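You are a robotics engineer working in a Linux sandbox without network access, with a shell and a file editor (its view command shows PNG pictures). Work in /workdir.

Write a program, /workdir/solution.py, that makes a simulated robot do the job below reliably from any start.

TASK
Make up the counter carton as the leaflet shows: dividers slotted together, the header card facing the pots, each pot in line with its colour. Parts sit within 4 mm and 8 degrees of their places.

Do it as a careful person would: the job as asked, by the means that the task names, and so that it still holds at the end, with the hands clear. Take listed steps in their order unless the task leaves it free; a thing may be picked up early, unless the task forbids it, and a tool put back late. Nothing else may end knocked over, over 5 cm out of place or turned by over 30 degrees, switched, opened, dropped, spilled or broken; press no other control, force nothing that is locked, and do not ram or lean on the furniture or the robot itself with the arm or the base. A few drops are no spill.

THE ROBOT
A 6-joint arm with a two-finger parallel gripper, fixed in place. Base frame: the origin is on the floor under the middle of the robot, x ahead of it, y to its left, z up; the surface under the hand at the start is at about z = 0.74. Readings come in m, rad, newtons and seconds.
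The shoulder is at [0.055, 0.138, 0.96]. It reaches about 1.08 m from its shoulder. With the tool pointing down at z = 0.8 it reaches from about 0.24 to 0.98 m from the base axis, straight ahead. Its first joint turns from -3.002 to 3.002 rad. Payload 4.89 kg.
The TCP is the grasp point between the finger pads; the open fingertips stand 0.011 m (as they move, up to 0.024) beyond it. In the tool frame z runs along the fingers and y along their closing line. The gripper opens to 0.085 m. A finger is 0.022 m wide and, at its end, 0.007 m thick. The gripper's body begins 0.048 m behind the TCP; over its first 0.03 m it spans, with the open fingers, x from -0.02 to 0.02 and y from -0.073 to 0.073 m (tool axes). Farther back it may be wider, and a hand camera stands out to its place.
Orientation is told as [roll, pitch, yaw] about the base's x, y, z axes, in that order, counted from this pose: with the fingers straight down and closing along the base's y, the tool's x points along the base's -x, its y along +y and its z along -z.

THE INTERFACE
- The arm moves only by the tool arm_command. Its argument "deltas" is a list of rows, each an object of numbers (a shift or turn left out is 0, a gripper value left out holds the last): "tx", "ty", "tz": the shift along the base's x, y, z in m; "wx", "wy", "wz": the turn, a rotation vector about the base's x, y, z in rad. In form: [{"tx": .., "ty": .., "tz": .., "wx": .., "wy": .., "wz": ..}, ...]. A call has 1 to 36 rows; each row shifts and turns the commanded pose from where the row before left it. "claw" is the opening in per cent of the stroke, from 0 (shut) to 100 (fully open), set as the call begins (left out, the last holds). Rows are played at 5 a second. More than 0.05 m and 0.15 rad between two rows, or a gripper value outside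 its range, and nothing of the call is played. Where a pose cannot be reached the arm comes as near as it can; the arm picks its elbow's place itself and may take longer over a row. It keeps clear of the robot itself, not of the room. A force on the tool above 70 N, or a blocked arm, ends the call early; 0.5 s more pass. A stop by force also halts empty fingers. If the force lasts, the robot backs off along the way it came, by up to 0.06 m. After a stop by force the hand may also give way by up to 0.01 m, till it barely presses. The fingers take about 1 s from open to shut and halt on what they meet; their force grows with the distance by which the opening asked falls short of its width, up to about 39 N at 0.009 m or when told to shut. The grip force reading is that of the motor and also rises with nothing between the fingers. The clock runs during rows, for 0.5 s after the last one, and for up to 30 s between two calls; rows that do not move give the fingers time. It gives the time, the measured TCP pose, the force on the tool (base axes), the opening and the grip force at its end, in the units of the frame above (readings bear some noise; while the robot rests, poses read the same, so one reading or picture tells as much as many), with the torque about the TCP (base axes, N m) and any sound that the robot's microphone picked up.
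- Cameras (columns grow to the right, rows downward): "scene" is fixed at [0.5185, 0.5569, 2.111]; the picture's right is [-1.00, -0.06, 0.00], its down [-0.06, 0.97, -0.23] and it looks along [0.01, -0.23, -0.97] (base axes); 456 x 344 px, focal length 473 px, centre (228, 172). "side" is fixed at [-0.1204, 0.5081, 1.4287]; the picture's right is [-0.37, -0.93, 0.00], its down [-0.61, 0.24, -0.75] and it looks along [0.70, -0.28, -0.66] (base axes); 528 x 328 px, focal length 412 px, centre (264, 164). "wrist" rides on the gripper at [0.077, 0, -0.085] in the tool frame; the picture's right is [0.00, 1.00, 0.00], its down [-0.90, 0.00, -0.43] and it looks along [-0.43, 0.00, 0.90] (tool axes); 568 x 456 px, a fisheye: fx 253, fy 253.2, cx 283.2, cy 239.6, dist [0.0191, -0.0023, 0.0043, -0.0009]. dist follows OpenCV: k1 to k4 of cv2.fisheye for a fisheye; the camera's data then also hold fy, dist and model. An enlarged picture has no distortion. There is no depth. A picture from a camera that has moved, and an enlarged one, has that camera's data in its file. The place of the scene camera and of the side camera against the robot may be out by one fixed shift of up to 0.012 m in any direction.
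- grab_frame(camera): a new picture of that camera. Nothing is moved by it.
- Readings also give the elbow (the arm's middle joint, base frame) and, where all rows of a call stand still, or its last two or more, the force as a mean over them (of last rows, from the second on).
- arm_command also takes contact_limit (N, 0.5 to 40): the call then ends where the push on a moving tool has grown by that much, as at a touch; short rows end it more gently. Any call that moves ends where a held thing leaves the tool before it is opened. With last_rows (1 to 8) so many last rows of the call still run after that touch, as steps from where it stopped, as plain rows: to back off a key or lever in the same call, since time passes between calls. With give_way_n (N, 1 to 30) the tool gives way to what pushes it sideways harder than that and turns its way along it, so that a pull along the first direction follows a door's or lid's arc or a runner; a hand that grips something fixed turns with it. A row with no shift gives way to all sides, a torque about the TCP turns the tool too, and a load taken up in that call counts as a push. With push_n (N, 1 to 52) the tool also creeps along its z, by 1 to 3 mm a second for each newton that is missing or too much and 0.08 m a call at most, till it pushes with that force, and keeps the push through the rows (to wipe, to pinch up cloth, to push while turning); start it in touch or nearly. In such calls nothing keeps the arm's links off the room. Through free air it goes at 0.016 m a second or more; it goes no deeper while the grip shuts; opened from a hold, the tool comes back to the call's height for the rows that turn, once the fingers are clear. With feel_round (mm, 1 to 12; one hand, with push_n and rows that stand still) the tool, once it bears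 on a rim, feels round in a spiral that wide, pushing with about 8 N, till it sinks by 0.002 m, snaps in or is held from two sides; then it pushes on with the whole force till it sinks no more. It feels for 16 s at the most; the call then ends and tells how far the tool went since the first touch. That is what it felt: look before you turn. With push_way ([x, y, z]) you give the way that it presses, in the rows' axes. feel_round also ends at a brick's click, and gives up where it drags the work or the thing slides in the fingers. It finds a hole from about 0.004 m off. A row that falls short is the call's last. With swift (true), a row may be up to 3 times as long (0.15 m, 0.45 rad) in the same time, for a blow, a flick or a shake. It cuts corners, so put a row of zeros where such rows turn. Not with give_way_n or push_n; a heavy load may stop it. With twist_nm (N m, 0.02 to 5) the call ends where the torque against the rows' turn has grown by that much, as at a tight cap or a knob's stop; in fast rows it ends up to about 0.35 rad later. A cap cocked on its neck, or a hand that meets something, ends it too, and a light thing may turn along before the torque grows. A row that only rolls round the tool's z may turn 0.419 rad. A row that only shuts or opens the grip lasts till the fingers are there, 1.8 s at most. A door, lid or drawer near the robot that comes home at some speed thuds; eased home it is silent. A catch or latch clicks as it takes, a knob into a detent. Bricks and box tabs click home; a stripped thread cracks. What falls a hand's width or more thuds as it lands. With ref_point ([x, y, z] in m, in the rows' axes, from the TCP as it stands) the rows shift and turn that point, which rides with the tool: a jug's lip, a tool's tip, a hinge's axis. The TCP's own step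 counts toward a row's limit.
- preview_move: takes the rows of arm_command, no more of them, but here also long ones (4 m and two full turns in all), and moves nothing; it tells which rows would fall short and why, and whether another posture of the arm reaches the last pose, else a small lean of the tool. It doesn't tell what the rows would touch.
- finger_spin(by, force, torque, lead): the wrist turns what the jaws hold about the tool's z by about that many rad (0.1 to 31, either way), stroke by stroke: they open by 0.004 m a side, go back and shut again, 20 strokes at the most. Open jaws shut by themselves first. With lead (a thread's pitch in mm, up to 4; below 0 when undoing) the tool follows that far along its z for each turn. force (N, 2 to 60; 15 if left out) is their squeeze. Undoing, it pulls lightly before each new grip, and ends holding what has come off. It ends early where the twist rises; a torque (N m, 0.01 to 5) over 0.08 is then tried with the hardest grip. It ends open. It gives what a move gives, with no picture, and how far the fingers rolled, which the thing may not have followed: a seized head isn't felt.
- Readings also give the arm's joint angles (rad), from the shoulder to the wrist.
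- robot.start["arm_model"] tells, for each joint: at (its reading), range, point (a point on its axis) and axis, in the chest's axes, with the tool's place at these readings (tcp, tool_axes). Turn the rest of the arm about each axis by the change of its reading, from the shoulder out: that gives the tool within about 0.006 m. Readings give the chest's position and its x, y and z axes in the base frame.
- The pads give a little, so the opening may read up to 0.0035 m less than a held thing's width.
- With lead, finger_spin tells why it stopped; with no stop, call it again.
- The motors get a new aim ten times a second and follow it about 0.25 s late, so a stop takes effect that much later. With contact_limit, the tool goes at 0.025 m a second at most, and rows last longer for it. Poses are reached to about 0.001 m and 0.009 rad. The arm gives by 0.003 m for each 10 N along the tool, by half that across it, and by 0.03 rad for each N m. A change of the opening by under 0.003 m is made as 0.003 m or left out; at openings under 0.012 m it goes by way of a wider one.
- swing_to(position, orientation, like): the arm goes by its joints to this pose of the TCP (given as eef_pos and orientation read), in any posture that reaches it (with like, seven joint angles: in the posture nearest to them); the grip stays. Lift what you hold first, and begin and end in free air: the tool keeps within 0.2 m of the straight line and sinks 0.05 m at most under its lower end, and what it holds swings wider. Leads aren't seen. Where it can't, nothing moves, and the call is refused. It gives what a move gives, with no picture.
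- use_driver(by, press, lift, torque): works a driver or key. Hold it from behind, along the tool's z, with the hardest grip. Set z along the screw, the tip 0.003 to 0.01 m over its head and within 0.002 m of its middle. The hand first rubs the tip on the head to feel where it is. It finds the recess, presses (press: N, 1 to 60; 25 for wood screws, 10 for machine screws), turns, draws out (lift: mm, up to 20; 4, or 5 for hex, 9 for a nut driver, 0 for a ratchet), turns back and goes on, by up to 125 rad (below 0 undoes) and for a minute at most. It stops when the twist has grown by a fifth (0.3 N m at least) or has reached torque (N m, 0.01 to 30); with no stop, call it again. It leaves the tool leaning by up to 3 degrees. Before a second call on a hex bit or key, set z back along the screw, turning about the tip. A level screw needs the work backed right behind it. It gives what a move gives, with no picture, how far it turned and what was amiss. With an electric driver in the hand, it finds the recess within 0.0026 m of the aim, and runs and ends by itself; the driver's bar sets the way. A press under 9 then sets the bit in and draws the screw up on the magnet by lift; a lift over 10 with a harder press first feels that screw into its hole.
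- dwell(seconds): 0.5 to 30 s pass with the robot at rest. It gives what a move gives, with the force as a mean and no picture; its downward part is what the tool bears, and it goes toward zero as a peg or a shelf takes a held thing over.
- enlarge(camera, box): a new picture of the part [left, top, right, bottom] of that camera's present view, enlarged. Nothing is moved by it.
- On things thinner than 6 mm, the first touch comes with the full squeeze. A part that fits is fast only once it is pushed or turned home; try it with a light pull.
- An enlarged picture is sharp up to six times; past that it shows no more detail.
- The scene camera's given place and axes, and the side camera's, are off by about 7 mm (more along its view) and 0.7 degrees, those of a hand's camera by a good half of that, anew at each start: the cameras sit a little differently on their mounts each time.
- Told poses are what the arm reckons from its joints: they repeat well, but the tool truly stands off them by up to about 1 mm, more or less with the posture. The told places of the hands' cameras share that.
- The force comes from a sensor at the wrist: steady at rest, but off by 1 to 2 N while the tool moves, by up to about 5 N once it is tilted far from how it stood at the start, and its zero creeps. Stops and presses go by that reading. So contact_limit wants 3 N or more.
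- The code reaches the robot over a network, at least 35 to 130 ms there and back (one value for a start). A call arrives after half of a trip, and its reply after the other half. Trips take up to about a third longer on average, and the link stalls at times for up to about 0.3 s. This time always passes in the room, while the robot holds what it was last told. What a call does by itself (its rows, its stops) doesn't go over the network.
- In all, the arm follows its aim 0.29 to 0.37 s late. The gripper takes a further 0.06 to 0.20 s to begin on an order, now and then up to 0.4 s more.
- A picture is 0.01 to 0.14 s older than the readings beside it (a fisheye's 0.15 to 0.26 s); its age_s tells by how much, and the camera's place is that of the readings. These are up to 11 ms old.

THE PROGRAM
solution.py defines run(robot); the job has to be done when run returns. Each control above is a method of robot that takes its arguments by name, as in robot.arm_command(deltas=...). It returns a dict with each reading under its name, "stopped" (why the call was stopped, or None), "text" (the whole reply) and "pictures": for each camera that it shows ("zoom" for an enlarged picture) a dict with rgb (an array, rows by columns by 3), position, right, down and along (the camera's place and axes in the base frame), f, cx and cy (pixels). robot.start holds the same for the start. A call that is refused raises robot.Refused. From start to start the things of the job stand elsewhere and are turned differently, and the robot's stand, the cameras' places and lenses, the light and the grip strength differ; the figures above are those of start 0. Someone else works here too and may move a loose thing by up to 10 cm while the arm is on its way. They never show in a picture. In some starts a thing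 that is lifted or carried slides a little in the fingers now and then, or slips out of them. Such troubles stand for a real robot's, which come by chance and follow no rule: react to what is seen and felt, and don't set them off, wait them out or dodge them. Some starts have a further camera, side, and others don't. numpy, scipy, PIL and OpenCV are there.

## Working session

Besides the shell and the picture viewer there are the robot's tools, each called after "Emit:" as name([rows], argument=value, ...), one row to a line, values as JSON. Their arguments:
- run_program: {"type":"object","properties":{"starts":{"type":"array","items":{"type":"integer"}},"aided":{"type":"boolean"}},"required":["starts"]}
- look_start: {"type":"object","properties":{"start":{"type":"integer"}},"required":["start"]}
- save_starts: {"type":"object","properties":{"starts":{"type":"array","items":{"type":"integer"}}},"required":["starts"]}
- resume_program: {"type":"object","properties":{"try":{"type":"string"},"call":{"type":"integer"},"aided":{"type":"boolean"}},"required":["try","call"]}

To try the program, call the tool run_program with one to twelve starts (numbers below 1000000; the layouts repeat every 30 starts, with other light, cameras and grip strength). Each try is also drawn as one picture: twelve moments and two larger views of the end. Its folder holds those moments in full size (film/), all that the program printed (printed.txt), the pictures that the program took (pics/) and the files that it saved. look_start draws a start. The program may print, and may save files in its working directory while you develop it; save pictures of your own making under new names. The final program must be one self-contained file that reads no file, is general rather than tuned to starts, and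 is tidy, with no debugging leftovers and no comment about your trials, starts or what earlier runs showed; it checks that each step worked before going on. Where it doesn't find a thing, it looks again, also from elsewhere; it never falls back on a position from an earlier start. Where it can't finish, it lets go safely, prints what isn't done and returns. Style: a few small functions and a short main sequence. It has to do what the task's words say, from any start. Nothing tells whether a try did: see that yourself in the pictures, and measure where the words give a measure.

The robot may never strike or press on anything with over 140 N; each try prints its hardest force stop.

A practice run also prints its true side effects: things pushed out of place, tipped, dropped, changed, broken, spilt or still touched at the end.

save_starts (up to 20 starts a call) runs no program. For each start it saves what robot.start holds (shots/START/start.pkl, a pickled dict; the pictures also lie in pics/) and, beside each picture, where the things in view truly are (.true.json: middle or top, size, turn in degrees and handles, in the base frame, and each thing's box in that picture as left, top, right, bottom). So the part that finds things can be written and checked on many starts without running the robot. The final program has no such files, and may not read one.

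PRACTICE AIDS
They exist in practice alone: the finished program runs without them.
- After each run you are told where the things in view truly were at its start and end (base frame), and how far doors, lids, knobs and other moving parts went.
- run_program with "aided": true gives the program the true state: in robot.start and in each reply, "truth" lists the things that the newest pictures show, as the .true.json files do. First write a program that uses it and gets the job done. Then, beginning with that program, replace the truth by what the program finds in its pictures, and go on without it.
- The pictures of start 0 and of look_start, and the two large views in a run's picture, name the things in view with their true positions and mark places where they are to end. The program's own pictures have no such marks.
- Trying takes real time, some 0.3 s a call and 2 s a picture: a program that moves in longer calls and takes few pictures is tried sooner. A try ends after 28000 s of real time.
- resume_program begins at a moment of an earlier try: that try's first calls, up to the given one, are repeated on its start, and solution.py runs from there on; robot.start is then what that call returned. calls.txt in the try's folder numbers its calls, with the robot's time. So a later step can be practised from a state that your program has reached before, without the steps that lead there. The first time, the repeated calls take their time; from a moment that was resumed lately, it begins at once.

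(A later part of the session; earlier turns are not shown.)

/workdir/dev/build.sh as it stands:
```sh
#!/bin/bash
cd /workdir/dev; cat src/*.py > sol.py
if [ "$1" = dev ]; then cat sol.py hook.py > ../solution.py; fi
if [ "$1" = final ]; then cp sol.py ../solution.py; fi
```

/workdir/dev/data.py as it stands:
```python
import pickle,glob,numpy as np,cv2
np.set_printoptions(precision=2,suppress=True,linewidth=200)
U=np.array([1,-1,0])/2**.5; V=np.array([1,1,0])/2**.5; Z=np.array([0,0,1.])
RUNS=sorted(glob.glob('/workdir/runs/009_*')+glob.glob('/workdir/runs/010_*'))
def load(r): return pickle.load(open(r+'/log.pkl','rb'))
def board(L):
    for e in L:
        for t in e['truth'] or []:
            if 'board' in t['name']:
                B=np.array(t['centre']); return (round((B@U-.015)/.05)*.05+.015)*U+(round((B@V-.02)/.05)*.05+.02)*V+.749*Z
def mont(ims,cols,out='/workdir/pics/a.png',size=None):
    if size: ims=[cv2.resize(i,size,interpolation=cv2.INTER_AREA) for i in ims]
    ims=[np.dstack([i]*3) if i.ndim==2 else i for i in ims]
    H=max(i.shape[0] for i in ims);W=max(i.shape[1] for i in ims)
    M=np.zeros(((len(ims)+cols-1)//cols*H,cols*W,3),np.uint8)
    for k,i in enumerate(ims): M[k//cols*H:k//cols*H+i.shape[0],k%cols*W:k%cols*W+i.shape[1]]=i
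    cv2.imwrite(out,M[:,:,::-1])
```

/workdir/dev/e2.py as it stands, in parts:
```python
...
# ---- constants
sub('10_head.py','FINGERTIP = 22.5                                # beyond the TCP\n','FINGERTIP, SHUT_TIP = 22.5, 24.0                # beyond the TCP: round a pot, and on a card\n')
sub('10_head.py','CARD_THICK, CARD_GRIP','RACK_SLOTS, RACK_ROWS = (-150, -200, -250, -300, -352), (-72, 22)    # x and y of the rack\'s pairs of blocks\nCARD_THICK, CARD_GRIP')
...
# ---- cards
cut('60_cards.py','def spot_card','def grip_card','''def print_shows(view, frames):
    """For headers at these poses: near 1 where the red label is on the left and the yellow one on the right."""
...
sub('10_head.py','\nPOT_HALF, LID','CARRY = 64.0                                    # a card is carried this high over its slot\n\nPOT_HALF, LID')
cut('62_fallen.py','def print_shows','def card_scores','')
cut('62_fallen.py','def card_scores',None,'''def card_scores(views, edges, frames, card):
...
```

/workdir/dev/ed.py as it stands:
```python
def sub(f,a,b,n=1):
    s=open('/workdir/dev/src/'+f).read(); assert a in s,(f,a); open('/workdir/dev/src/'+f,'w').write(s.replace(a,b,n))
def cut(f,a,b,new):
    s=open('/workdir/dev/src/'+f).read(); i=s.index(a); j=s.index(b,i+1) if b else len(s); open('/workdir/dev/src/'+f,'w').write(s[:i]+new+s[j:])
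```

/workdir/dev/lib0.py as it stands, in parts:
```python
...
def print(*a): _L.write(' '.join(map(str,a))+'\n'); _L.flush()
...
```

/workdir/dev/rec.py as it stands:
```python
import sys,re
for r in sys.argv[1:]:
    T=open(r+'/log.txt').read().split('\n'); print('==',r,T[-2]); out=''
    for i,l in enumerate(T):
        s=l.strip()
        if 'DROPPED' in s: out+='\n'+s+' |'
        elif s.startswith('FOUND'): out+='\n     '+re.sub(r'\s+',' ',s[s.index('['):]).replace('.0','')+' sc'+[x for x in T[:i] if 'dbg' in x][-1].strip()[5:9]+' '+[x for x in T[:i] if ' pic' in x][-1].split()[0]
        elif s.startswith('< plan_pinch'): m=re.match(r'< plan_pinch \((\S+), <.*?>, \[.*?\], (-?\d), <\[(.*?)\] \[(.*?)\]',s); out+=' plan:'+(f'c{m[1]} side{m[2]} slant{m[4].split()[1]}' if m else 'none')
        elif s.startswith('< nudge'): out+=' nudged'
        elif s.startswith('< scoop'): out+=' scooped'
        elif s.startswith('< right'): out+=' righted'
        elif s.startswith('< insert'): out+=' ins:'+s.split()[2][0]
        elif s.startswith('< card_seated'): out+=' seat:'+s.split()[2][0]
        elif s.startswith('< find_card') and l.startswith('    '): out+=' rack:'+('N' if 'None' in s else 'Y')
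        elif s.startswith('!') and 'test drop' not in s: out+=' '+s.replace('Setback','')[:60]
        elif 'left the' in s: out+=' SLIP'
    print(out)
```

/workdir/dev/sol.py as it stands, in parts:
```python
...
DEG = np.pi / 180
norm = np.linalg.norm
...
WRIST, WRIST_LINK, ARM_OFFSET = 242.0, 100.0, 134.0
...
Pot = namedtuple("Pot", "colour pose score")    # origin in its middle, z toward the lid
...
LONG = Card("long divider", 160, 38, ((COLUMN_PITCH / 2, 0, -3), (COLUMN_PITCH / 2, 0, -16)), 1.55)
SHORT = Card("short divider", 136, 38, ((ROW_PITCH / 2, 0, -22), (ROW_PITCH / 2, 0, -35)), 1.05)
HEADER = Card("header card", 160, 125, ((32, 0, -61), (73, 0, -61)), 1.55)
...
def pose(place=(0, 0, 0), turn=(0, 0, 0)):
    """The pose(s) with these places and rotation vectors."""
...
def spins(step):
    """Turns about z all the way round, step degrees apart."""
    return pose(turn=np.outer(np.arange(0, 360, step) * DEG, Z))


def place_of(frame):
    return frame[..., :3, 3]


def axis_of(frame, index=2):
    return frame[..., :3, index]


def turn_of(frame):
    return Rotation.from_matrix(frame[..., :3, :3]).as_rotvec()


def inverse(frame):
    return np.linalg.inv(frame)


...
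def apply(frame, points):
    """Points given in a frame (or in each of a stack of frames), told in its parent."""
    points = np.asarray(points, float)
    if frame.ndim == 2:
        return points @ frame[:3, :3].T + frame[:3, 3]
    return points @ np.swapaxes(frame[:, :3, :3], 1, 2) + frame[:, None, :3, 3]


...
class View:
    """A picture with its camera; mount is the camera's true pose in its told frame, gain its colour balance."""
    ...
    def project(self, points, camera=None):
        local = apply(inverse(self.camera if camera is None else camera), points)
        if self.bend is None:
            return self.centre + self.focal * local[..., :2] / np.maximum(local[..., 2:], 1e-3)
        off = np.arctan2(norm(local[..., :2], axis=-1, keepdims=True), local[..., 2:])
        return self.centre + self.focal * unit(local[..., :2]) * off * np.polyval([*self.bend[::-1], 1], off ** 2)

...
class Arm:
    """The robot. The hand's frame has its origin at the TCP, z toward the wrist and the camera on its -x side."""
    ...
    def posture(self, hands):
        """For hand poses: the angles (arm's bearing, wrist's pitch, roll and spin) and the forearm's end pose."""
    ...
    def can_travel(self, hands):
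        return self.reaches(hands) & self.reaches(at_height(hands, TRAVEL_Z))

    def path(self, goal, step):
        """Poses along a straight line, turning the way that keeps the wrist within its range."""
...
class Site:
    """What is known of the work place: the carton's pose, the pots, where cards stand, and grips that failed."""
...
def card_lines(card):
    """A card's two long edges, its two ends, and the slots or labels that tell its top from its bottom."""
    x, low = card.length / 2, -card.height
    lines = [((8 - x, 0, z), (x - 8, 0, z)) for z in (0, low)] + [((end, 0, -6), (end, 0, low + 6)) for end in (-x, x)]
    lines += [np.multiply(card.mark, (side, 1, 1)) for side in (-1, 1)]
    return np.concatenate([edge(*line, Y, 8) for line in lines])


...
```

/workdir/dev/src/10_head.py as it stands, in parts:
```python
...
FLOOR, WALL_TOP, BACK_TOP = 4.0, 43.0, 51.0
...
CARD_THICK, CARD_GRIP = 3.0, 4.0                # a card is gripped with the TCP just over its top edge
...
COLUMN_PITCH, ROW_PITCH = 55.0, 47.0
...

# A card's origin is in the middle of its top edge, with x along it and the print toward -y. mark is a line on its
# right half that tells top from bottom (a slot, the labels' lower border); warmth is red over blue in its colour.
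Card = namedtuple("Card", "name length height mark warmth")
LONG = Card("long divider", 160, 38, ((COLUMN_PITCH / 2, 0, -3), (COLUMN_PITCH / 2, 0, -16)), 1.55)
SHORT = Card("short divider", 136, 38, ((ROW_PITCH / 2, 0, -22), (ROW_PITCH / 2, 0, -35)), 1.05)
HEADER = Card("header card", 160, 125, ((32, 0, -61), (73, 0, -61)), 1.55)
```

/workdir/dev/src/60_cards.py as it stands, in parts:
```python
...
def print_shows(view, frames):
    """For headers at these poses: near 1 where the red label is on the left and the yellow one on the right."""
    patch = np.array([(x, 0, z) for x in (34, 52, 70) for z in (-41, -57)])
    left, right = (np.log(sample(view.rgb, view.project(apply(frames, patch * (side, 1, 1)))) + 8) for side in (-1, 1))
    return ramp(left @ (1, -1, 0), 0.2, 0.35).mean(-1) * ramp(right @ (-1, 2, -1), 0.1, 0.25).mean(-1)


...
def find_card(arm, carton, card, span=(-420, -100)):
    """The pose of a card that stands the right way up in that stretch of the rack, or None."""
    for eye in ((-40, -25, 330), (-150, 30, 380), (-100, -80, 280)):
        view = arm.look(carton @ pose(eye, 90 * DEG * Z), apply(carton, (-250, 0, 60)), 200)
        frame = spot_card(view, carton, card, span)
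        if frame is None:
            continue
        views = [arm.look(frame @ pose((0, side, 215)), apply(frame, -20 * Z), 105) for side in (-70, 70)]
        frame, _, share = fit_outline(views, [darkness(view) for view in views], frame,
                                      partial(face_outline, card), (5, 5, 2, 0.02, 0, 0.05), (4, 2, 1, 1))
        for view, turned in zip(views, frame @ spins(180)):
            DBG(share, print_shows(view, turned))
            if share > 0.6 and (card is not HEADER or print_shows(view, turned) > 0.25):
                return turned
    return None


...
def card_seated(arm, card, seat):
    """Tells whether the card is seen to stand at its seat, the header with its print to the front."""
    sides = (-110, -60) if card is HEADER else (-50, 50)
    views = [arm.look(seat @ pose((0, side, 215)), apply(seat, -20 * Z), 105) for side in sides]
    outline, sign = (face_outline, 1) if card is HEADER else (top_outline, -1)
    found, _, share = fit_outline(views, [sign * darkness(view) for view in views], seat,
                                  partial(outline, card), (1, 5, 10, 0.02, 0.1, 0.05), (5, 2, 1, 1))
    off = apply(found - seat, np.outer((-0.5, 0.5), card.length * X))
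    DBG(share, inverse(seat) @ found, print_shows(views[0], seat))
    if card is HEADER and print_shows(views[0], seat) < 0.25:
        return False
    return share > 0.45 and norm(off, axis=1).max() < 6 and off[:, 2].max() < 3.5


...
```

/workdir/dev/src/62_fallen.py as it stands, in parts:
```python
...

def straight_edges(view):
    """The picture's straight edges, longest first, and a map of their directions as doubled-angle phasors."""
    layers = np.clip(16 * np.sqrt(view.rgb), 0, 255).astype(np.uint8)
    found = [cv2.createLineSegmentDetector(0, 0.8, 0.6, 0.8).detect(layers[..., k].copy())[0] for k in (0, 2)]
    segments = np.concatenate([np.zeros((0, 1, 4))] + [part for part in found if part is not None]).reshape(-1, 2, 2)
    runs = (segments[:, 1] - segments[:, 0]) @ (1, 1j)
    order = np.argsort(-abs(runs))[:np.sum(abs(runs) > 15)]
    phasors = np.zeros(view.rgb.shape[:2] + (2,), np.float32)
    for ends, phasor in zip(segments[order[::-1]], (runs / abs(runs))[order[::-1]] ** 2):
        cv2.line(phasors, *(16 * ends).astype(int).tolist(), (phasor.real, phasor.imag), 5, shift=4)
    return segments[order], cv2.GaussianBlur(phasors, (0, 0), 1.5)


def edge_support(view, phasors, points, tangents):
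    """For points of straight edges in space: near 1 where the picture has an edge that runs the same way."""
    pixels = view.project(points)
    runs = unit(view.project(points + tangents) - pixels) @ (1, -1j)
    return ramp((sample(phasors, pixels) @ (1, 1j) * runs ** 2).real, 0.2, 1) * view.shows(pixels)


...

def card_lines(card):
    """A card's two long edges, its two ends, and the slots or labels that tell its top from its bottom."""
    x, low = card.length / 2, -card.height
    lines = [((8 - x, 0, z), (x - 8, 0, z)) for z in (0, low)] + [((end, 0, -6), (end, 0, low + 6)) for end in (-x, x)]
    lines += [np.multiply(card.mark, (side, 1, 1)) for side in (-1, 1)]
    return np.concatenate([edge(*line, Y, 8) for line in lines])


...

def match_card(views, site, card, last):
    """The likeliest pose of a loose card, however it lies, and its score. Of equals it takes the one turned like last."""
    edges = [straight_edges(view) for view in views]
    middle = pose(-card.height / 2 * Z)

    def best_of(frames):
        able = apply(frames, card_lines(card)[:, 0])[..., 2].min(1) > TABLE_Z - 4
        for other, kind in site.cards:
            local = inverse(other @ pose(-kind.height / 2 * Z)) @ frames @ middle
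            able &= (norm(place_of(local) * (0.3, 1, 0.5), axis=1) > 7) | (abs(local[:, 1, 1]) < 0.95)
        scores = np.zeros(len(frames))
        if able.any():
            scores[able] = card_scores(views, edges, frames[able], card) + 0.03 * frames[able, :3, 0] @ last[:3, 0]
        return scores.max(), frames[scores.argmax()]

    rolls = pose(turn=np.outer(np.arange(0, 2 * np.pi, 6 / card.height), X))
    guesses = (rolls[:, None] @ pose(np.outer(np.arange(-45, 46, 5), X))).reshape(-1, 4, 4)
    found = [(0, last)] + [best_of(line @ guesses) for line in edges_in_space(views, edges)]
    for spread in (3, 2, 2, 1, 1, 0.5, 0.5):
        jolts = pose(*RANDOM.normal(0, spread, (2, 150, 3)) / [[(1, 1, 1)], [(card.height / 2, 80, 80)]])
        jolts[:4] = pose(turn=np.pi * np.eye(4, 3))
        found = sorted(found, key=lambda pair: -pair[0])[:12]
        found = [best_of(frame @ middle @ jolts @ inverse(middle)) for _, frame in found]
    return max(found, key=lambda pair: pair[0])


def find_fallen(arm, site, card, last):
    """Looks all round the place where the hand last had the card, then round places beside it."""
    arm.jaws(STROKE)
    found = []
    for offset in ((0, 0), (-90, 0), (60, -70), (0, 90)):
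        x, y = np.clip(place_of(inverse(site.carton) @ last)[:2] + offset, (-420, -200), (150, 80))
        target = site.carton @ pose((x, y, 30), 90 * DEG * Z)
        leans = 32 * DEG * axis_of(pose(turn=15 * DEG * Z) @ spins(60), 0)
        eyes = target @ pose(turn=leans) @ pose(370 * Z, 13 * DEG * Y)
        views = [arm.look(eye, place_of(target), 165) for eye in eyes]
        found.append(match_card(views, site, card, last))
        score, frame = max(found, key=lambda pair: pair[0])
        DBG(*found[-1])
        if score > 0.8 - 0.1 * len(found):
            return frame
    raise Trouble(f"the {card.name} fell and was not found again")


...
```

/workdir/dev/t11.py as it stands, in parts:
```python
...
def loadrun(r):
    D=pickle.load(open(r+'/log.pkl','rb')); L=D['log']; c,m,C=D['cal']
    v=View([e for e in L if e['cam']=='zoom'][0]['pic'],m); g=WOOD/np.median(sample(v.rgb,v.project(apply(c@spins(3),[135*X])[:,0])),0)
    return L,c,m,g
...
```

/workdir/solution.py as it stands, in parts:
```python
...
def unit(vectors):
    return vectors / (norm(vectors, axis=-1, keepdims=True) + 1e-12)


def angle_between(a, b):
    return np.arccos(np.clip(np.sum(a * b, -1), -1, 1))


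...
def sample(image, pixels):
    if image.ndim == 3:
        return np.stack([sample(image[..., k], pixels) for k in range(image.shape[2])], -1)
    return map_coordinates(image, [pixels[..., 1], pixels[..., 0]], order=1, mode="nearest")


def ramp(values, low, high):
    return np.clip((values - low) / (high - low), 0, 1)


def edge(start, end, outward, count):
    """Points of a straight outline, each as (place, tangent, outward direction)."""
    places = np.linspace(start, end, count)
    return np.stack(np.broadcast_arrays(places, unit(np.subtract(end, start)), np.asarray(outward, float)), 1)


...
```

Emit:
run_program(starts=[0,1,2,3], aided=true)

```text
start 0: the program ran to its end; ended at 1783 s after 826 calls; force stops 0; side effects: none; picture: runs/021_start0/film.png
truly, at the start (base frame, m): long divider middle [0.428, 0.407, 0.768], turned -135.0 degrees; short divider middle [0.463, 0.371, 0.768], turned -135.0 degrees; long divider middle [0.357, 0.477, 0.768], turned -135.0 degrees; short divider middle [0.392, 0.442, 0.768], turned -135.0 degrees; red bolt pot middle [0.472, 0.13, 0.779], turned -66.0 degrees; red bolt pot middle [0.903, 0.108, 0.779], turned 21.0 degrees; red bolt pot middle [0.667, 0.142, 0.779], turned 16.0 degrees; blue nut pot middle [0.645, -0.04, 0.779], turned 98.0 degrees; blue nut pot middle [0.728, 0.11, 0.779], turned -14.0 degrees; blue nut pot middle [0.706, 0.03, 0.779], turned -25.0 degrees; yellow washer pot middle [0.746, 0.202, 0.779], turned -33.0 degrees; yellow washer pot middle [0.823, 0.066, 0.779], turned 140.0 degrees; yellow washer pot middle [0.546, 0.099, 0.779], turned -99.0 degrees; header card middle [0.32, 0.515, 0.811], turned 45.0 degrees; carton kit board middle [0.555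, 0.251, 0.754], turned -45.0 degrees; counter carton middle [0.589, 0.285, 0.774], turned -45.0 degrees
truly, at the end (base frame, m): long divider middle [0.604, 0.3, 0.772], turned 135.0 degrees; short divider middle [0.607, 0.264, 0.772], turned -135.0 degrees; long divider middle [0.571, 0.267, 0.772], turned 135.0 degrees; short divider middle [0.568, 0.302, 0.772], turned -135.0 degrees; red bolt pot middle [0.472, 0.13, 0.779], turned -66.0 degrees; red bolt pot middle [0.903, 0.108, 0.779], turned 21.0 degrees; red bolt pot middle [0.667, 0.142, 0.779], turned 16.0 degrees; blue nut pot middle [0.645, -0.04, 0.779], turned 98.0 degrees; blue nut pot middle [0.728, 0.11, 0.779], turned -14.0 degrees; blue nut pot middle [0.706, 0.03, 0.779], turned -25.0 degrees; yellow washer pot middle [0.746, 0.201, 0.779], turned -33.0 degrees; yellow washer pot middle [0.823, 0.066, 0.779], turned 140.0 degrees; yellow washer pot middle [0.546, 0.099, 0.779], turned -99.0 degrees; header card middle [0.378, 0.384, 0.762], turned -36.0 degrees; carton kit board middle [0.555, 0.251, 0.754], turned -45.0 degrees; counter carton middle [0.59, 0.285, 0.774], turned -45.0 degrees
Stopped: a move was stopped. Not done: the header card.

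start 1: the program ran to its end; ended at 2388 s after 1219 calls; force stops 0; side effects: none; picture: runs/021_start1/film.png
truly, at the start (base frame, m): long divider middle [0.428, 0.477, 0.768], turned -135.0 degrees; short divider middle [0.463, 0.442, 0.768], turned -135.0 degrees; long divider middle [0.357, 0.548, 0.768], turned -135.0 degrees; short divider middle [0.392, 0.513, 0.768], turned -135.0 degrees; red bolt pot middle [0.694, 0.206, 0.779], turned 116.0 degrees; red bolt pot middle [0.881, 0.178, 0.779], turned 117.0 degrees; red bolt pot middle [0.618, 0.071, 0.779], turned -162.0 degrees; blue nut pot middle [0.729, -0.029, 0.779], turned -129.0 degrees; blue nut pot middle [0.498, 0.156, 0.779], turned 85.0 degrees; blue nut pot middle [0.847, 0.239, 0.779], turned 165.0 degrees; yellow washer pot middle [0.823, 0.051, 0.779], turned -69.0 degrees; yellow washer pot middle [0.494, 0.257, 0.779], turned -91.0 degrees; yellow washer pot middle [0.612, 0.189, 0.779], turned -18.0 degrees; header card middle [0.32, 0.585, 0.811], turned 45.0 degrees; carton kit board middle [0.555, 0.322, 0.754], turned -45.0 degrees
truly, at the end (base frame, m): long divider middle [0.604, 0.371, 0.772], turned -45.0 degrees; short divider middle [0.607, 0.335, 0.772], turned -135.0 degrees; long divider middle [0.571, 0.338, 0.772], turned 135.0 degrees; short divider middle [0.568, 0.374, 0.772], turned -135.0 degrees; red bolt pot middle [0.694, 0.207, 0.779], turned 116.0 degrees; red bolt pot middle [0.881, 0.178, 0.779], turned 117.0 degrees; red bolt pot middle [0.618, 0.071, 0.779], turned -162.0 degrees; blue nut pot middle [0.729, -0.029, 0.779], turned -129.0 degrees; blue nut pot middle [0.498, 0.156, 0.779], turned 85.0 degrees;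 blue nut pot middle [0.847, 0.239, 0.779], turned 165.0 degrees; yellow washer pot middle [0.823, 0.051, 0.779], turned -69.0 degrees; yellow washer pot middle [0.494, 0.257, 0.779], turned -91.0 degrees; yellow washer pot middle [0.611, 0.189, 0.779], turned -18.0 degrees; header card middle [0.394, 0.659, 0.812], turned -135.0 degrees; carton leaflet middle [0.759, 0.561, 0.873], turned -41.0 degrees; counter carton middle [0.59, 0.356, 0.774], turned -45.0 degrees
Stopped: the header card fell and could not be stood up again. Not done: the header card.

start 2: the program ran to its end; ended at 599 s after 290 calls; force stops 0; side effects: none; picture: runs/021_start2/film.png
truly, at the start (base frame, m): long divider middle [0.605, 0.371, 0.768], turned -135.0 degrees; short divider middle [0.64, 0.336, 0.768], turned -135.0 degrees; long divider middle [0.534, 0.442, 0.768], turned -135.0 degrees; short divider middle [0.569, 0.407, 0.768], turned -135.0 degrees; red bolt pot middle [0.643, 0.148, 0.779], turned -10.0 degrees; red bolt pot middle [0.948, 0.105, 0.779], turned -108.0 degrees; red bolt pot middle [0.718, 0.12, 0.779], turned -32.0 degrees; blue nut pot middle [0.784, 0.006, 0.779], turned -163.0 degrees; blue nut pot middle [0.712, 0.03, 0.779], turned -107.0 degrees; blue nut pot middle [0.823, -0.089, 0.779], turned -78.0 degrees; yellow washer pot middle [0.916, 0.223, 0.779], turned 41.0 degrees; yellow washer pot middle [0.864, -0.147, 0.779], turned -105.0 degrees; yellow washer pot middle [0.998, -0.149, 0.759], turned -137.0 degrees; header card middle [0.496, 0.479, 0.811], turned 45.0 degrees; carton kit board middle [0.732, 0.216, 0.754], turned -45.0 degrees; counter carton middle [0.766, 0.25, 0.774], turned -45.0 degrees
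truly, at the end (base frame, m): long divider middle [0.535, 0.443, 0.768], turned 45.0 degrees; short divider middle [0.641, 0.336, 0.768], turned -135.0 degrees; long divider middle [0.606, 0.37, 0.768], turned -166.0 degrees; short divider middle [0.569, 0.407, 0.768], turned -135.0 degrees; red bolt pot middle [0.644, 0.149, 0.779], turned -10.0 degrees; red bolt pot middle [0.948, 0.105, 0.779], turned -108.0 degrees; red bolt pot middle [0.718, 0.12, 0.779], turned -32.0 degrees; blue nut pot middle [0.784, 0.006, 0.779], turned -163.0 degrees; blue nut pot middle [0.712, 0.03, 0.779], turned -107.0 degrees; blue nut pot middle [0.823, -0.089, 0.779], turned -78.0 degrees; yellow washer pot middle [0.916, 0.223, 0.779], turned 41.0 degrees; yellow washer pot middle [0.864, -0.147, 0.779], turned -105.0 degrees; yellow washer pot middle [0.998, -0.149, 0.759], turned -137.0 degrees; header card middle [0.572, 0.551, 0.811], turned 45.0 degrees; counter carton middle [0.772, 0.254, 0.783], turned -42.0 degrees; carton kit board middle [0.732, 0.216, 0.754], turned -45.0 degrees
Stopped: the carton is no longer in its place. Not done: the front long divider, the right short divider, the left short divider, the header card.

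start 3: the program ran to its end; ended at 1410 s after 701 calls; force stops 0; side effects: none; picture: runs/021_start3/film.png
truly, at the start (base frame, m): long divider middle [0.463, 0.301, 0.768], turned -135.0 degrees; short divider middle [0.499, 0.265, 0.768], turned -135.0 degrees; long divider middle [0.392, 0.371, 0.768], turned -135.0 degrees; short divider middle [0.428, 0.336, 0.768], turned -135.0 degrees; red bolt pot middle [0.922, -0.144, 0.758], turned 45.0 degrees; red bolt pot middle [0.751, -0.041, 0.779], turned 72.0 degrees; red bolt pot middle [0.478, 0.075, 0.779], turned -108.0 degrees; blue nut pot middle [0.688, -0.097, 0.779], turned 12.0 degrees; blue nut pot middle [0.66, 0.013, 0.779], turned 169.0 degrees; blue nut pot middle [0.599, -0.063, 0.779], turned -80.0 degrees; yellow washer pot middle [0.773, 0.185, 0.779], turned -40.0 degrees; yellow washer pot middle [0.547, -0.011, 0.779], turned 81.0 degrees; yellow washer pot middle [0.714, -0.187, 0.779], turned 3.0 degrees; header card middle [0.355, 0.409, 0.811], turned 45.0 degrees; carton kit board middle [0.59, 0.145, 0.754], turned -45.0 degrees; counter carton middle [0.625, 0.179, 0.774], turned -45.0 degrees
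truly, at the end (base frame, m): long divider middle [0.507, 0.299, 0.784], turned 135.0 degrees; short divider middle [0.407, 0.36, 0.758], turned -134.0 degrees; long divider middle [0.474, 0.265, 0.784], turned 136.0 degrees; short divider middle [0.554, 0.235, 0.76], turned -135.0 degrees; red bolt pot middle [0.922, -0.144, 0.758], turned 45.0 degrees; red bolt pot middle [0.751, -0.041, 0.779], turned 72.0 degrees; red bolt pot middle [0.478, 0.075, 0.779], turned -108.0 degrees; blue nut pot middle [0.688, -0.097, 0.779], turned 12.0 degrees; blue nut pot middle [0.66, 0.013, 0.779], turned 169.0 degrees; blue nut pot middle [0.599, -0.063, 0.779], turned -80.0 degrees; yellow washer pot middle [0.773, 0.185, 0.779], turned -40.0 degrees; yellow washer pot middle [0.547, -0.011, 0.779], turned 81.0 degrees; yellow washer pot middle [0.714, -0.187, 0.779], turned 3.0 degrees; header card middle [0.428, 0.483, 0.811], turned 45.0 degrees; counter carton middle [0.493, 0.284, 0.787], turned -44.0 degrees
Stopped: a move was stopped. Not done: the left short divider, the header card.
```

```bash
cd /workdir; python3 dev/rec.py runs/021_* | cut -c1-260
```

```text
== runs/021_start0 clock 1783.3

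DROPPED long divider 6 12 | seat:F rack:N
     [-100. 15.5 46.1] 87 ('err', [0, -0, 0], 86) sc0.94 #82 plan:c19.43 side0 slant0. scooped righted ins:T rack:Y ins:T seat:T rack:Y
DROPPED long divider 1 15 | seat:F rack:N
     [-285. -21.1 12.9] 62 ('err', [-4, -1, 4], 68) sc0.82 #210 plan:c14.29 side0 slant0. scooped righted ins:T rack:Y ins:T seat:T
DROPPED short divider 3 9 | seat:F rack:N
     [-68.4 -12.8 62. ] 0 ('err', [-0, -0, 1], 1) sc0.81 #312 plan:c2.93 side0 slant0. scooped righted ins:T rack:Y ins:T seat:T
DROPPED short divider 6 12 | seat:F rack:N
     [10.5 -0.5 39.5] 93 ('err', [-16, -1, 16], 0) sc0.55 #440 plan:c28.42 side2 slant0. ! scoop_card ('the fingers missed a card') rack:N
     [45.2 1.9 34.8] 84 ('err', [18, 2, 12], 0) sc0.62 #504 plan:none nudged rack:N
     [46.8 1.2 36.3] 84 ('err', [19, 1, 13], 3) sc0.64 #565 plan:none nudged rack:N
     [47.6 1. 34.8] 81 ('err', [19, 1, 12], 4) sc0.60 #626 plan:none nudged rack:N
     [-118.4 -10.6 17.1] 1 ('err', [-0, -0, -2], 0) sc0.60 #675 plan:c3.33 side0 slant0. scooped righted ins:T rack:Y ins:T seat:T
DROPPED header card 5 18 | seat:F rack:N
     [-189. 41.7 12.5] 86 ('err', [-0, -0, 0], 85) sc0.77 #776 plan:c20.49 side0 slant0. scooped righted SLIP ! insert_card ('a move was stopped') rack:N ! find_fallen ('a move was stopped') ! recover_card ('a move was stopped') ! pack_card ('a move was stoppe
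== runs/021_start1 clock 2388.1

DROPPED long divider 6 12 | seat:F rack:N
     [-53.2 -11.6 31.7] 102 ('err', [-1, 1, -1], 103) sc1.24 #98 plan:c18.70 side1 slant0. scooped righted ins:T rack:Y ins:T seat:T rack:Y
DROPPED long divider 5 15 | seat:F rack:N
     [-207.1 -9.2 13.6] 69 ('err', [-0, 0, 1], 70) sc1.10 #234 plan:c17.63 side0 slant0. scooped righted ins:T rack:Y ins:T seat:T
DROPPED short divider 4 9 | seat:F rack:N
     [-31.5 -5.8 43.2] 91 ('err', [-1, 0, -1], 90) sc1.22 #346 plan:c22.39 side0 slant0. scooped righted ins:T rack:Y ins:T seat:T
DROPPED short divider 5 12 | seat:F rack:N
     [-131.6 -11.6 18.2] 3 ('err', [0, 1, -1], 0) sc0.66 #460 plan:c3.15 side0 slant0. scooped righted ins:T rack:Y ins:T seat:T
DROPPED header card 9 18 | seat:F rack:N
     [-128.3 47. 36.4] 85 ('err', [-0, 1, -2], 85) sc0.84 #565 plan:c20.57 side0 slant0. ! scoop_card ('the fingers met something beside a card') rack:N
     [-128.5 46.6 36.2] 85 ('err', [-0, 0, -1], 85) sc0.83 #603 plan:c20.11 side1 slant-20. scooped ! right_card ('a move was stopped') rack:N
     [-118.6 54.1 35.5] 83 ('err', [-1, 0, -2], 82) sc0.82 #648 plan:c18.83 side-1 slant20. scooped righted ins:T rack:N
     [-353.5 80.2 60.8] 1 ('err', [0, 1, -2], 1) sc0.82 #748 plan:c2.98 side0 slant0. scooped righted ins:T rack:N
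     [-353.2 78.1 61.1] 1 ('err', [-0, 1, -2], 1) sc0.81 #826 plan:c3.70 side0 slant0. scooped righted ins:T rack:N
     [-353.3 78.2 61.1] 1 ('err', [-0, 1, -1], 1) sc0.81 #902 plan:c3.73 side0 slant0. scooped righted ins:T rack:N
     [-351.2 78.4 61.1] 2 ('err', [-1, -0, -1], 2) sc0.77 #974 plan:c4.38 side0 slant0. scooped righted ins:T rack:N
     [-351.4 78.5 61.4] 2 ('err', [-0, 0, -1], 2) sc0.78 #1042 plan:c4.52 side0 slant0. scooped righted ins:T rack:N
     [-353.9 78.8 61.5] 2 ('err', [-1, -0, -0], 1) sc0.82 #1110 plan:c4.51 side0 slant0. scooped righted ins:T rack:N
     [-353.5 80.2 61.5] 1 ('err', [-0, -0, -2], 1) sc0.81 #1182 plan:c5.13 side0 slant-20. scooped righted ins:T ! recover_card Trouble('the header card fell and could not b ! pack_card Trouble('the header card fell and could not be s
== runs/021_start2 clock 598.5

DROPPED long divider 5 12 | seat:F rack:N
     [-119.5 15.2 45.1] 97 ('err', [-1, 0, -1], 97) sc0.95 #82 plan:c22.40 side0 slant0. scooped righted ins:T rack:Y ins:T seat:T rack:Y
DROPPED long divider 4 16 | seat:F rack:N
     [-2.7 29.7 14.3] 175 ('err', [-3, 6, -9], 0) sc0.55 #238 plan:c10.97 side2 slant0. scooped righted ins:T rack:Y ! measure_carton Trouble('the carton is no longer in its pla ! pack_card Trouble('the carton is no longer in its place')
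== runs/021_start3 clock 1410.1

DROPPED long divider 5 12 | seat:F rack:N
     [-118.1 15.1 44.9] 87 ('err', [-0, -0, -1], 87) sc0.96 #82 plan:c19.61 side0 slant0. scooped righted ins:T rack:Y ins:T seat:T rack:Y
DROPPED long divider 1 16 | seat:F rack:N
     [-263.4 -19.5 18.7] 25 ('err', [-1, 0, 1], 22) sc0.89 #218 plan:c8.83 side0 slant0. scooped righted ins:T rack:Y ins:T seat:T
DROPPED short divider 4 9 | seat:F rack:N
     [-27.6 -7.1 43.2] 91 ('err', [-0, 0, -1], 90) sc1.21 #336 plan:c22.66 side0 slant0. scooped righted ins:T rack:Y ins:T seat:T
DROPPED short divider 7 12 | seat:F rack:N
     [-93.9 -8.2 17.4] 31 ('err', [0, -0, 0], 29) sc1.06 #436 plan:c10.53 side0 slant0. scooped righted ins:T rack:N
     [-139. -21.4 33.6] 179 ('err', [1, 0, -2], 1) sc0.59 #515 plan:c8.96 side2 slant0. scooped righted ! insert_card ('a move was stopped') rack:N
     [-250.6 -25.4 72.7] 179 ('err', [0, 0, -1], 180) sc0.95 #584 plan:c8.94 side2 slant0. scooped righted ! insert_card ('a move was stopped') rack:N
     [-283.7 -22.4 8.7] 65 ('err', [-2, 0, -0], 68) sc0.72 #665 plan:c16.63 side0 slant0. ! scoop_card ('a move was stopped') rack:N ! find_fallen ('a move was stopped') ! recover_card ('a move was stopped') ! pack_card ('a move was stopped')
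```

```bash
cd /workdir/dev; cat > t17.py <<'E'
from t11 import *
import sol
from multiprocessing import Pool
CK={c.name:c for c in (LONG,SHORT,HEADER)}
def draw(v,f,card,col=(255,0,255),im=None):
    im=np.clip(v.rgb,0,255).astype(np.uint8).copy() if im is None else im
    for q in v.project(apply(f,card_lines(card)[:,0])): cv2.circle(im,tuple(np.clip(q,-999,999).round().astype(int)),2,col,-1)
    return im
def collect(pats):
    D={}
    for r in sorted(sum((glob.glob('../runs/'+p) for p in pats),[])):
        L,c,m,g=loadrun(r)
        for i,e in enumerate(L):
            if 'drop' in e and len(e['drop'])==5:
                j=i
                while L[j-1]['tag'].endswith('find_fallen'): j-=1
                name,cards,last,found,pots=e['drop']
                D[r[8:11]+'_'+r.split('start')[1]+'#%d'%e['n']]=dict(c=c,m=m,g=g,es=L[j:i+1],name=name,cards=cards,last=last,found=found,pots=pots)
    return D
def case(d):
    site=Site(d['c']); site.cards=[(f,CK[n]) for f,n in d['cards']]; site.pots=[Pot(*p) for p in d['pots']]
    return site,CK[d['name']],[View(e['pic'],d['m'],d['g']) for e in d['es']]
if __name__=='__main__':
    D=collect(['021_*']); pickle.dump(D,open('falls.pkl','wb')); ims=[]
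    for k in ('021_0#440','021_2#238'):
        site,card,vs=case(D[k]); print(_l:=apply(inverse(site.carton),place_of(D[k]['last'])))
        ims+=[draw(v,D[k]['found'],card) for v in vs[:6]]
    mont(ims,6,size=(320,320))
E
python3 t17.py; grep -B3 "! find_fallen" ../runs/021_start0/log.txt | cut -c1-200; grep "> find_fallen" ../runs/021_start0/log.txt | tail -1;  grep -A12 "> find_card" ../runs/021_start1/log.txt | tail -13 | cut -c1-100 | grep -v pic
```

```text
[-83.28  -5.72 154.09]
[-168.66  -23.44  155.02]
       #818 pic265 zoom
       #820 pic266 zoom
       #822 pic267 zoom
     ! find_fallen Setback('a move was stopped')
     > find_fallen (header card, <[-249.4  -84.4  168. ] [-0.6  0.1 30.2]>) #813
     > find_card (<[-0.7  0.5 -0.8] [0. 0. 0.]>, header card, (-357.71, -345.71)) #1140
       dbg (0.82, 0.02)
       dbg (0.82, 0.05)
       dbg (0.78, 0.01)
       dbg (0.78, 0.06)
```

View /workdir/pics/a.png

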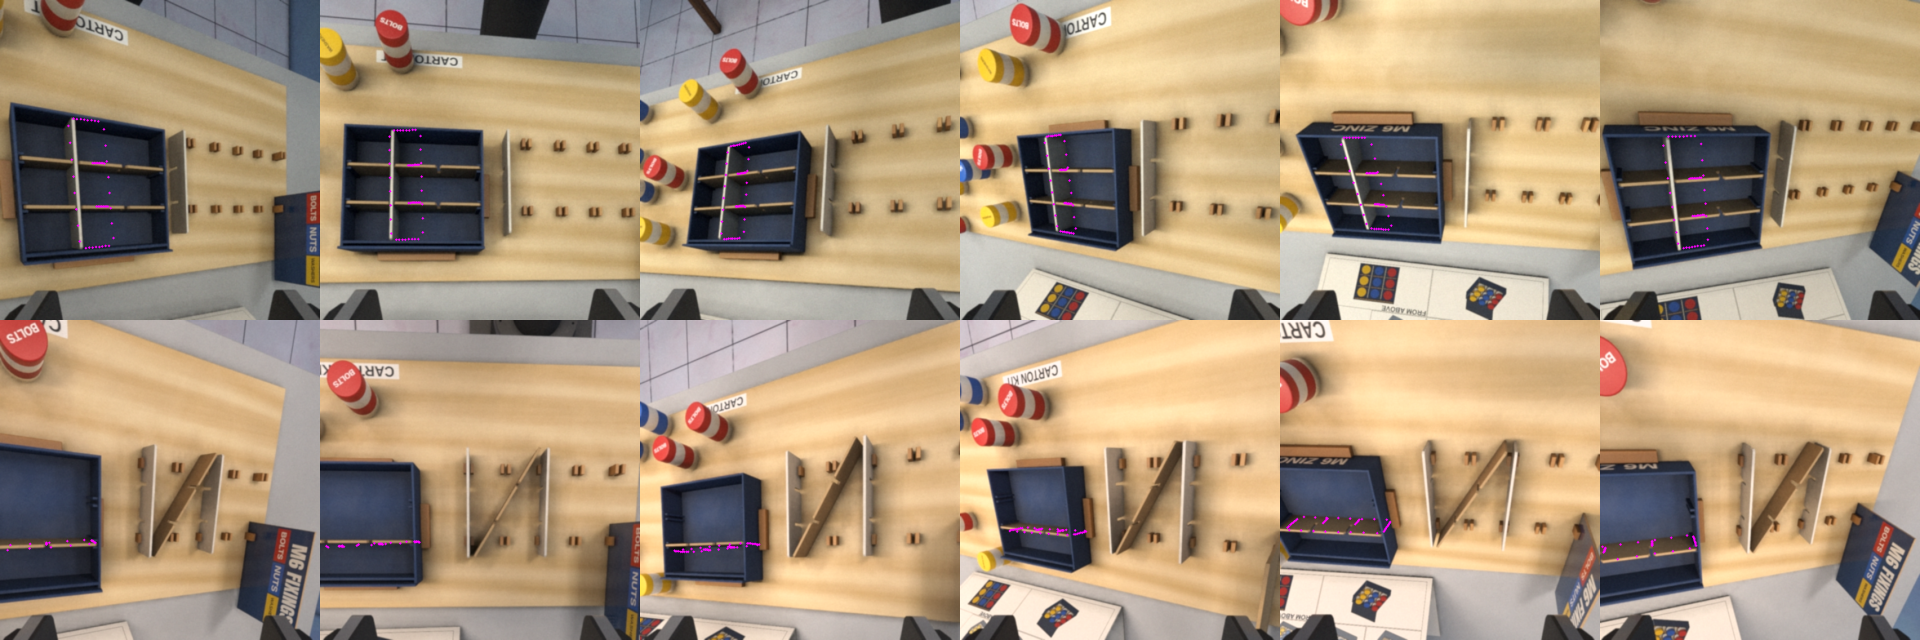

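```bash
cd /workdir/dev; cat > t18.py <<'E'
from t17 import *
L,c,m,g=loadrun('../runs/021_start0')
arm=Arm.__new__(Arm); arm.shoulder=np.array([60,0,960.])
target=c@pose((-249.4,-84.4,30),90*DEG*Z)
leans = 32 * DEG * axis_of(pose(turn=15 * DEG * Z) @ spins(60), 0)
hs=target @ pose(turn=leans) @ pose(370 * Z, 13 * DEG * Y)@pose((77,0,-85))
a,f=arm.posture(hs); print(a/DEG, norm(place_of(f)-arm.shoulder,axis=1),norm((apply(hs,[WRIST*Z])[:,0]-arm.shoulder)[:,:2],axis=1),place_of(f)-arm.shoulder)
E
python3 t18.py; tail -5 ../runs/021_start0/calls.txt; tail -22 ../runs/021_start3/log.txt | cut -c1-170 | grep -v "=\|pic" 
```

```text
[[ 18.87  33.97  16.44  34.85]
 [ 36.65  44.65   1.32   9.92]
 [ 53.93  39.88 -14.78 -17.01]
 [ 65.47  16.91 -26.37 -28.03]
 [ 47.87 -17.58  -9.05  -2.39]
 [  9.5    5.9   23.73  39.35]] [659.92 803.22 781.27 594.05 361.15 421.37] [689.66 841.36 820.74 627.56 356.82 418.16] [[561.68 191.98 288.37]
 [609.36 453.31 261.43]
 [431.52 592.5  270.4 ]
 [214.8  470.72 291.86]
 [157.88 174.57 273.91]
 [292.57  48.94 299.26]]
822 1776.9 s enlarge
823 1780.0 s arm_command
824 1781.0 s arm_command
825 1782.0 s arm_command
826 1783.3 s arm_command
     < survey None 6.2s
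     > find_fallen (short divider, <[-336.9  -35.    43.2] [-41.7 -40.8  83. ]>) #688
       #689 {'claw': 100.0} [337.  111.6 263.6] F [0.0, 0.8, -1.3] gap 0.0851 None 
     ! find_fallen Setback('a move was stopped')
   ! recover_card Setback('a move was stopped')
 ! pack_card Setback('a move was stopped')
 #699 {'claw': 100.0} [-382.  -119.6  286.4] F [0.6, 1.3, -1.1] gap 0.0851 None 
clock 1410.1
```

```bash
cd /workdir/dev; cat > x2.py <<'E'


def run(robot):
    print(robot.start['text'][:700]); print(robot.start['eef_pos'], robot.dwell(seconds=2)['eef_pos'])
E
cp x2.py ../solution.py; cat > e3.py <<'E'
from ed import *
cut('62_fallen.py','def straight_edges','def edge_support','''def straight_edges(view, known):
    """The picture's straight edges, longest first, and a map of their directions as doubled-angle phasors.

    The known lines in space are left out of the map.
    """
    layers = np.clip(16 * np.sqrt(view.rgb), 0, 255).astype(np.uint8)
    found = [cv2.createLineSegmentDetector(0, 0.8, 0.6, 0.8).detect(layers[..., k].copy())[0] for k in (0, 2)]
    segments = np.concatenate([np.zeros((0, 1, 4))] + [part for part in found if part is not None]).reshape(-1, 2, 2)
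    runs = (segments[:, 1] - segments[:, 0]) @ (1, 1j)
    order = np.argsort(abs(runs))[np.sum(abs(runs) < 10):]
    strokes = list(zip(segments[order], (runs / abs(runs))[order] ** 2)) + [(line, 0j) for line in view.project(known)]
    phasors = np.zeros(view.rgb.shape[:2] + (2,), np.float32)
    for ends, phasor in strokes:
        cv2.line(phasors, *(16 * ends).astype(int).tolist(), (phasor.real, phasor.imag), 5 if phasor else 11, shift=4)
    return segments[order[::-1]], cv2.GaussianBlur(phasors, (0, 0), 1.5)


''')
cut('62_fallen.py','def card_lines','def match_card','''def card_border(card):
    """A card's two long edges and its two ends."""
    x, low = card.length / 2, -card.height
    lines = [((8 - x, 0, z), (x - 8, 0, z)) for z in (0, low)] + [((end, 0, -6), (end, 0, low + 6)) for end in (-x, x)]
    return np.concatenate([edge(*line, Y, 6) for line in lines])


def face_scores(view, frames, card, facing):
    """How well the colour fits the faces of cards at these poses, and how well slots or labels lie where they should."""
    face = [(x * card.length, 0, z * card.height) for x in (-0.42, -0.3, 0, 0.3, 0.42) for z in (-0.2, -0.8)]
    marks = np.concatenate([np.linspace(*card.mark, 3) * (side, 1, 1) for side in (-1, 1)])
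    points = np.concatenate([face, marks, -card.height * Z - marks])
    rgb = np.log(sample(view.rgb, view.project(apply(frames, points))) + 8)
    odd = norm(rgb - np.median(rgb[:, :10], 1, keepdims=True), axis=-1)
    colour = np.mean((ramp(odd, 0.7, 0.3) * ramp(abs(rgb @ (1, 0, -1) - np.log(card.warmth)), 0.35, 0.2))[:, :10], 1)
    if card is HEADER:
        colour = np.where(facing < 0, print_shows(view, frames), colour)
    return colour, np.mean(ramp(odd[:, 10:16], 0.1, 0.4) - ramp(odd[:, 16:], 0.1, 0.4), 1)


def card_scores(views, edges, frames, card):
    """How well cards at these poses explain the views: about 1 for a true card."""
    border, sums, weights = card_border(card), 0, 0.01
    tangents = apply(frames, border[:, 1]) - place_of(frames)[:, None]
    for view, (_, phasors) in zip(views, edges):
        facing = np.sum(unit(place_of(view.camera) - place_of(frames)) * axis_of(frames, 1), 1)
        faces = frames @ pose(np.outer(np.sign(facing), CARD_THICK / 2 * Y))
        support = edge_support(view, phasors, apply(faces, border[:, 0]), tangents).reshape(len(frames), 4, -1).mean(2)
        weight = ramp(abs(facing), 0.1, 0.5)
        sums, weights = sums + weight * [*support.T, *face_scores(view, faces, card, facing)], weights + weight
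    *sides, colour, marks = sums / weights
    return (np.sqrt(sides).mean(0) ** 2 + 0.3 * marks) * (0.1 + 0.9 * colour)


''')
sub('62_fallen.py','''    edges = [straight_edges(view) for view in views]
''','''    walls = [((-82, y, z), (82, y, z)) for y, z in ((-70, WALL_TOP), (70, WALL_TOP), (77, BACK_TOP))]
    walls += [((x, -70, WALL_TOP), (x, 70, WALL_TOP)) for x in (-82, 82)]
    tops = [apply(frame, np.outer((-0.5, 0.5), kind.length * X)) for frame, kind in site.cards]
    edges = [straight_edges(view, [*apply(site.carton, walls), *tops]) for view in views]
''')
sub('62_fallen.py','card_lines(card)[:, 0])[..., 2]','card_border(card)[:, 0])[..., 2]')
sub('62_fallen.py','''            scores[able] = card_scores(views, edges, frames[able], card) + 0.03 * frames[able, :3, 0] @ last[:3, 0]
''','''            alike = axis_of(frames[able], 0) @ axis_of(last, 0) + frames[able, 2, 2]
            scores[able] = card_scores(views, edges, frames[able], card) + 0.03 * alike
''')
sub('62_fallen.py','if score > 0.8 - 0.1 * len(found)','if score > 0.8 - 0.07 * len(found)')
sub('62_fallen.py','leans = 32 * DEG','leans = 36 * DEG')
cut('10_head.py','# A card\'s origin',None,'''# A card's origin is in the middle of its top edge, with x along it and the print toward -y. mark is a line on its
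# right half that tells top from bottom (in a slot, on a label); warmth is red over blue in the bare card's colour.
Card = namedtuple("Card", "name length height mark warmth")
LONG = Card("long divider", 160, 38, ((COLUMN_PITCH / 2, 0, -4), (COLUMN_PITCH / 2, 0, -13)), 1.65)
SHORT = Card("short divider", 136, 38, ((ROW_PITCH / 2, 0, -25), (ROW_PITCH / 2, 0, -34)), 1.15)
HEADER = Card("header card", 160, 125, ((35, 0, -49), (72, 0, -49)), 1.65)


''')
sub('60_cards.py','for side in (-70, 70)]','\n                 for side in (-35 - card.height, 35 + card.height)]')
sub('60_cards.py','sides = (-110, -60)','sides = (-170, -70)')
E
python3 e3.py && ./build.sh; sed -i 's/card_lines/card_border/' t17.py; cat > t19.py <<'E'
from t17 import *
D=pickle.load(open('falls.pkl','rb'))
def one(k):
    d=D[k]; site,card,vs=case(d); t0=time.time()
    s,f=match_card(vs[:6],site,card,d['last']); m=apply(f,-card.height/2*Z)
    T=[t for e in d['es'][:6] for t in e['truth'] if t['name']==card.name]
    t=max(T,key=lambda t:min([norm((1000*np.array(t['centre'])-place_of(o))[:2]) for o,c in site.cards]+[999]))
    print(k,card.name[:5],f'{time.time()-t0:.0f}s {s:.2f}',np.round(m-1000*np.array(t['centre'])),round(angle_between(axis_of(f),Z)/DEG),t['tilt'],flush=True)
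if __name__=='__main__':
    with Pool(2) as p: p.map(one,sys.argv[1:] or list(D),1)
E
OMP_NUM_THREADS=1 python3 t19.py 021_0#440 021_2#238 021_1#460 021_0#210 021_0#312 021_3#515 021_0#82 021_1#565
```

```text
021_0#440 short 9s 0.93 [ 0. -1.  1.] 1 0
021_2#238 long  14s 0.77 [-1.  1. -2.] 1 0
021_1#460 short 12s 0.93 [ 1.  1. -2.] 1 0
021_0#210 long  13s 0.68 [-4.  3.  4.] 84 68
021_0#312 short 8s 0.88 [-1.  0.  1.] 1 1
021_0#82 long  10s 0.84 [ 0. -0.  1.] 87 86
021_3#515 short 16s 0.47 [-1. -3.  1.] 3 1
021_1#565 heade 21s 0.79 [ 0.  0. -2.] 85 85
```

Emit:
resume_program(try="021_start0", call=823)

```text
start 0: the program ran to its end; ended at 1783 s after 1 calls; force stops 0; side effects: none; picture: runs/022_start0/film.png
truly, at the start (base frame, m): long divider middle [0.428, 0.407, 0.768], turned -135.0 degrees; short divider middle [0.463, 0.371, 0.768], turned -135.0 degrees; long divider middle [0.357, 0.477, 0.768], turned -135.0 degrees; short divider middle [0.392, 0.442, 0.768], turned -135.0 degrees; red bolt pot middle [0.472, 0.13, 0.779], turned -66.0 degrees; red bolt pot middle [0.903, 0.108, 0.779], turned 21.0 degrees; red bolt pot middle [0.667, 0.142, 0.779], turned 16.0 degrees; blue nut pot middle [0.645, -0.04, 0.779], turned 98.0 degrees; blue nut pot middle [0.728, 0.11, 0.779], turned -14.0 degrees; blue nut pot middle [0.706, 0.03, 0.779], turned -25.0 degrees; yellow washer pot middle [0.746, 0.202, 0.779], turned -33.0 degrees; yellow washer pot middle [0.823, 0.066, 0.779], turned 140.0 degrees; yellow washer pot middle [0.546, 0.099, 0.779], turned -99.0 degrees; header card middle [0.32, 0.515, 0.811], turned 45.0 degrees; carton kit board middle [0.555, 0.251, 0.754], turned -45.0 degrees; counter carton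 middle [0.589, 0.285, 0.774], turned -45.0 degrees
truly, at the end (base frame, m): long divider middle [0.604, 0.3, 0.772], turned 135.0 degrees; short divider middle [0.607, 0.264, 0.772], turned -135.0 degrees; long divider middle [0.571, 0.267, 0.772], turned 135.0 degrees; short divider middle [0.568, 0.302, 0.772], turned -135.0 degrees; red bolt pot middle [0.472, 0.13, 0.779], turned -66.0 degrees; red bolt pot middle [0.903, 0.108, 0.779], turned 21.0 degrees; red bolt pot middle [0.667, 0.142, 0.779], turned 16.0 degrees; blue nut pot middle [0.645, -0.04, 0.779], turned 98.0 degrees; blue nut pot middle [0.728, 0.11, 0.779], turned -14.0 degrees; blue nut pot middle [0.706, 0.03, 0.779], turned -25.0 degrees; yellow washer pot middle [0.746, 0.201, 0.779], turned -33.0 degrees; yellow washer pot middle [0.823, 0.066, 0.779], turned 140.0 degrees; yellow washer pot middle [0.546, 0.099, 0.779], turned -99.0 degrees; header card middle [0.378, 0.384, 0.762], turned -36.0 degrees; carton kit board middle [0.555, 0.251, 0.754], turned -45.0 degrees; counter carton middle [0.59, 0.285, 0.774], turned -45.0 degrees
clock: 1780.0
eef_pos: [0.2586, 0.3705, 1.0351]
orientation: [-0.157, -0.286, 0.784]
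wrist_force: [0.7, 0.4, 0.3]
wrist_torque: [-0.05, 0.1, -0.04]
finger_gap: 0.0852
grip_force: 0.1
joint angles: [0.86, -0.286, 0.0, 2.196, 2.183, 1.749, 0.075]
elbow: [-0.0239, -0.0861, 1.3679]
out of reach, approached as far as the arm can: row 11 (row 11: the arm would meet the robot's body; short by 0.008 m and 0.035 rad)
joints allow a turn about the tool's z of: [2.967, -3.142]
chest position: [0.0001, 0.0001, 0.9601]
chest axes: [[1.0, 0.0, 0.0], [0.0, 1.0, 0.0], [0.0, 0.0, 1.0]]
[0.2586, 0.3705, 1.0351] [0.2586, 0.3706, 1.0351]
```

```bash
cd /workdir/dev; cat > x2.py <<'E'


def run(robot):
    import pickle
    arm = Arm(robot); R = np.random.default_rng(1); out = []
    C = pose((589, 285, 749), -45 * DEG * Z)
    while len(out) < 260:
        az = R.uniform(0, 6.3)
        h = C @ pose(R.uniform((-420, -260, 30), (400, 150, 300)), R.uniform(0, 56) * DEG * np.array([np.cos(az), np.sin(az), 0])) @ pose(turn=R.uniform(-3.14, 3.14) * Z)
        if not arm.can_travel(h[None])[0]: continue
        rows, aim = [], arm.aim
        for w in arm.path(h, 40):
            rows.append(dict(zip(("tx", "ty", "tz", "wx", "wy", "wz"), np.round([*place_of(w - aim) / 1000, *turn_of(w @ inverse(aim))], 4).tolist()))); aim = w
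        if len(rows) > 36: continue
        r = robot.preview_move(deltas=rows); out.append((h, r['text']))
    print(list(r)); pickle.dump(out, open('pv.pkl', 'wb'))
E
cat sol.py x2.py > ../solution.py
```

```text
(no output)
```

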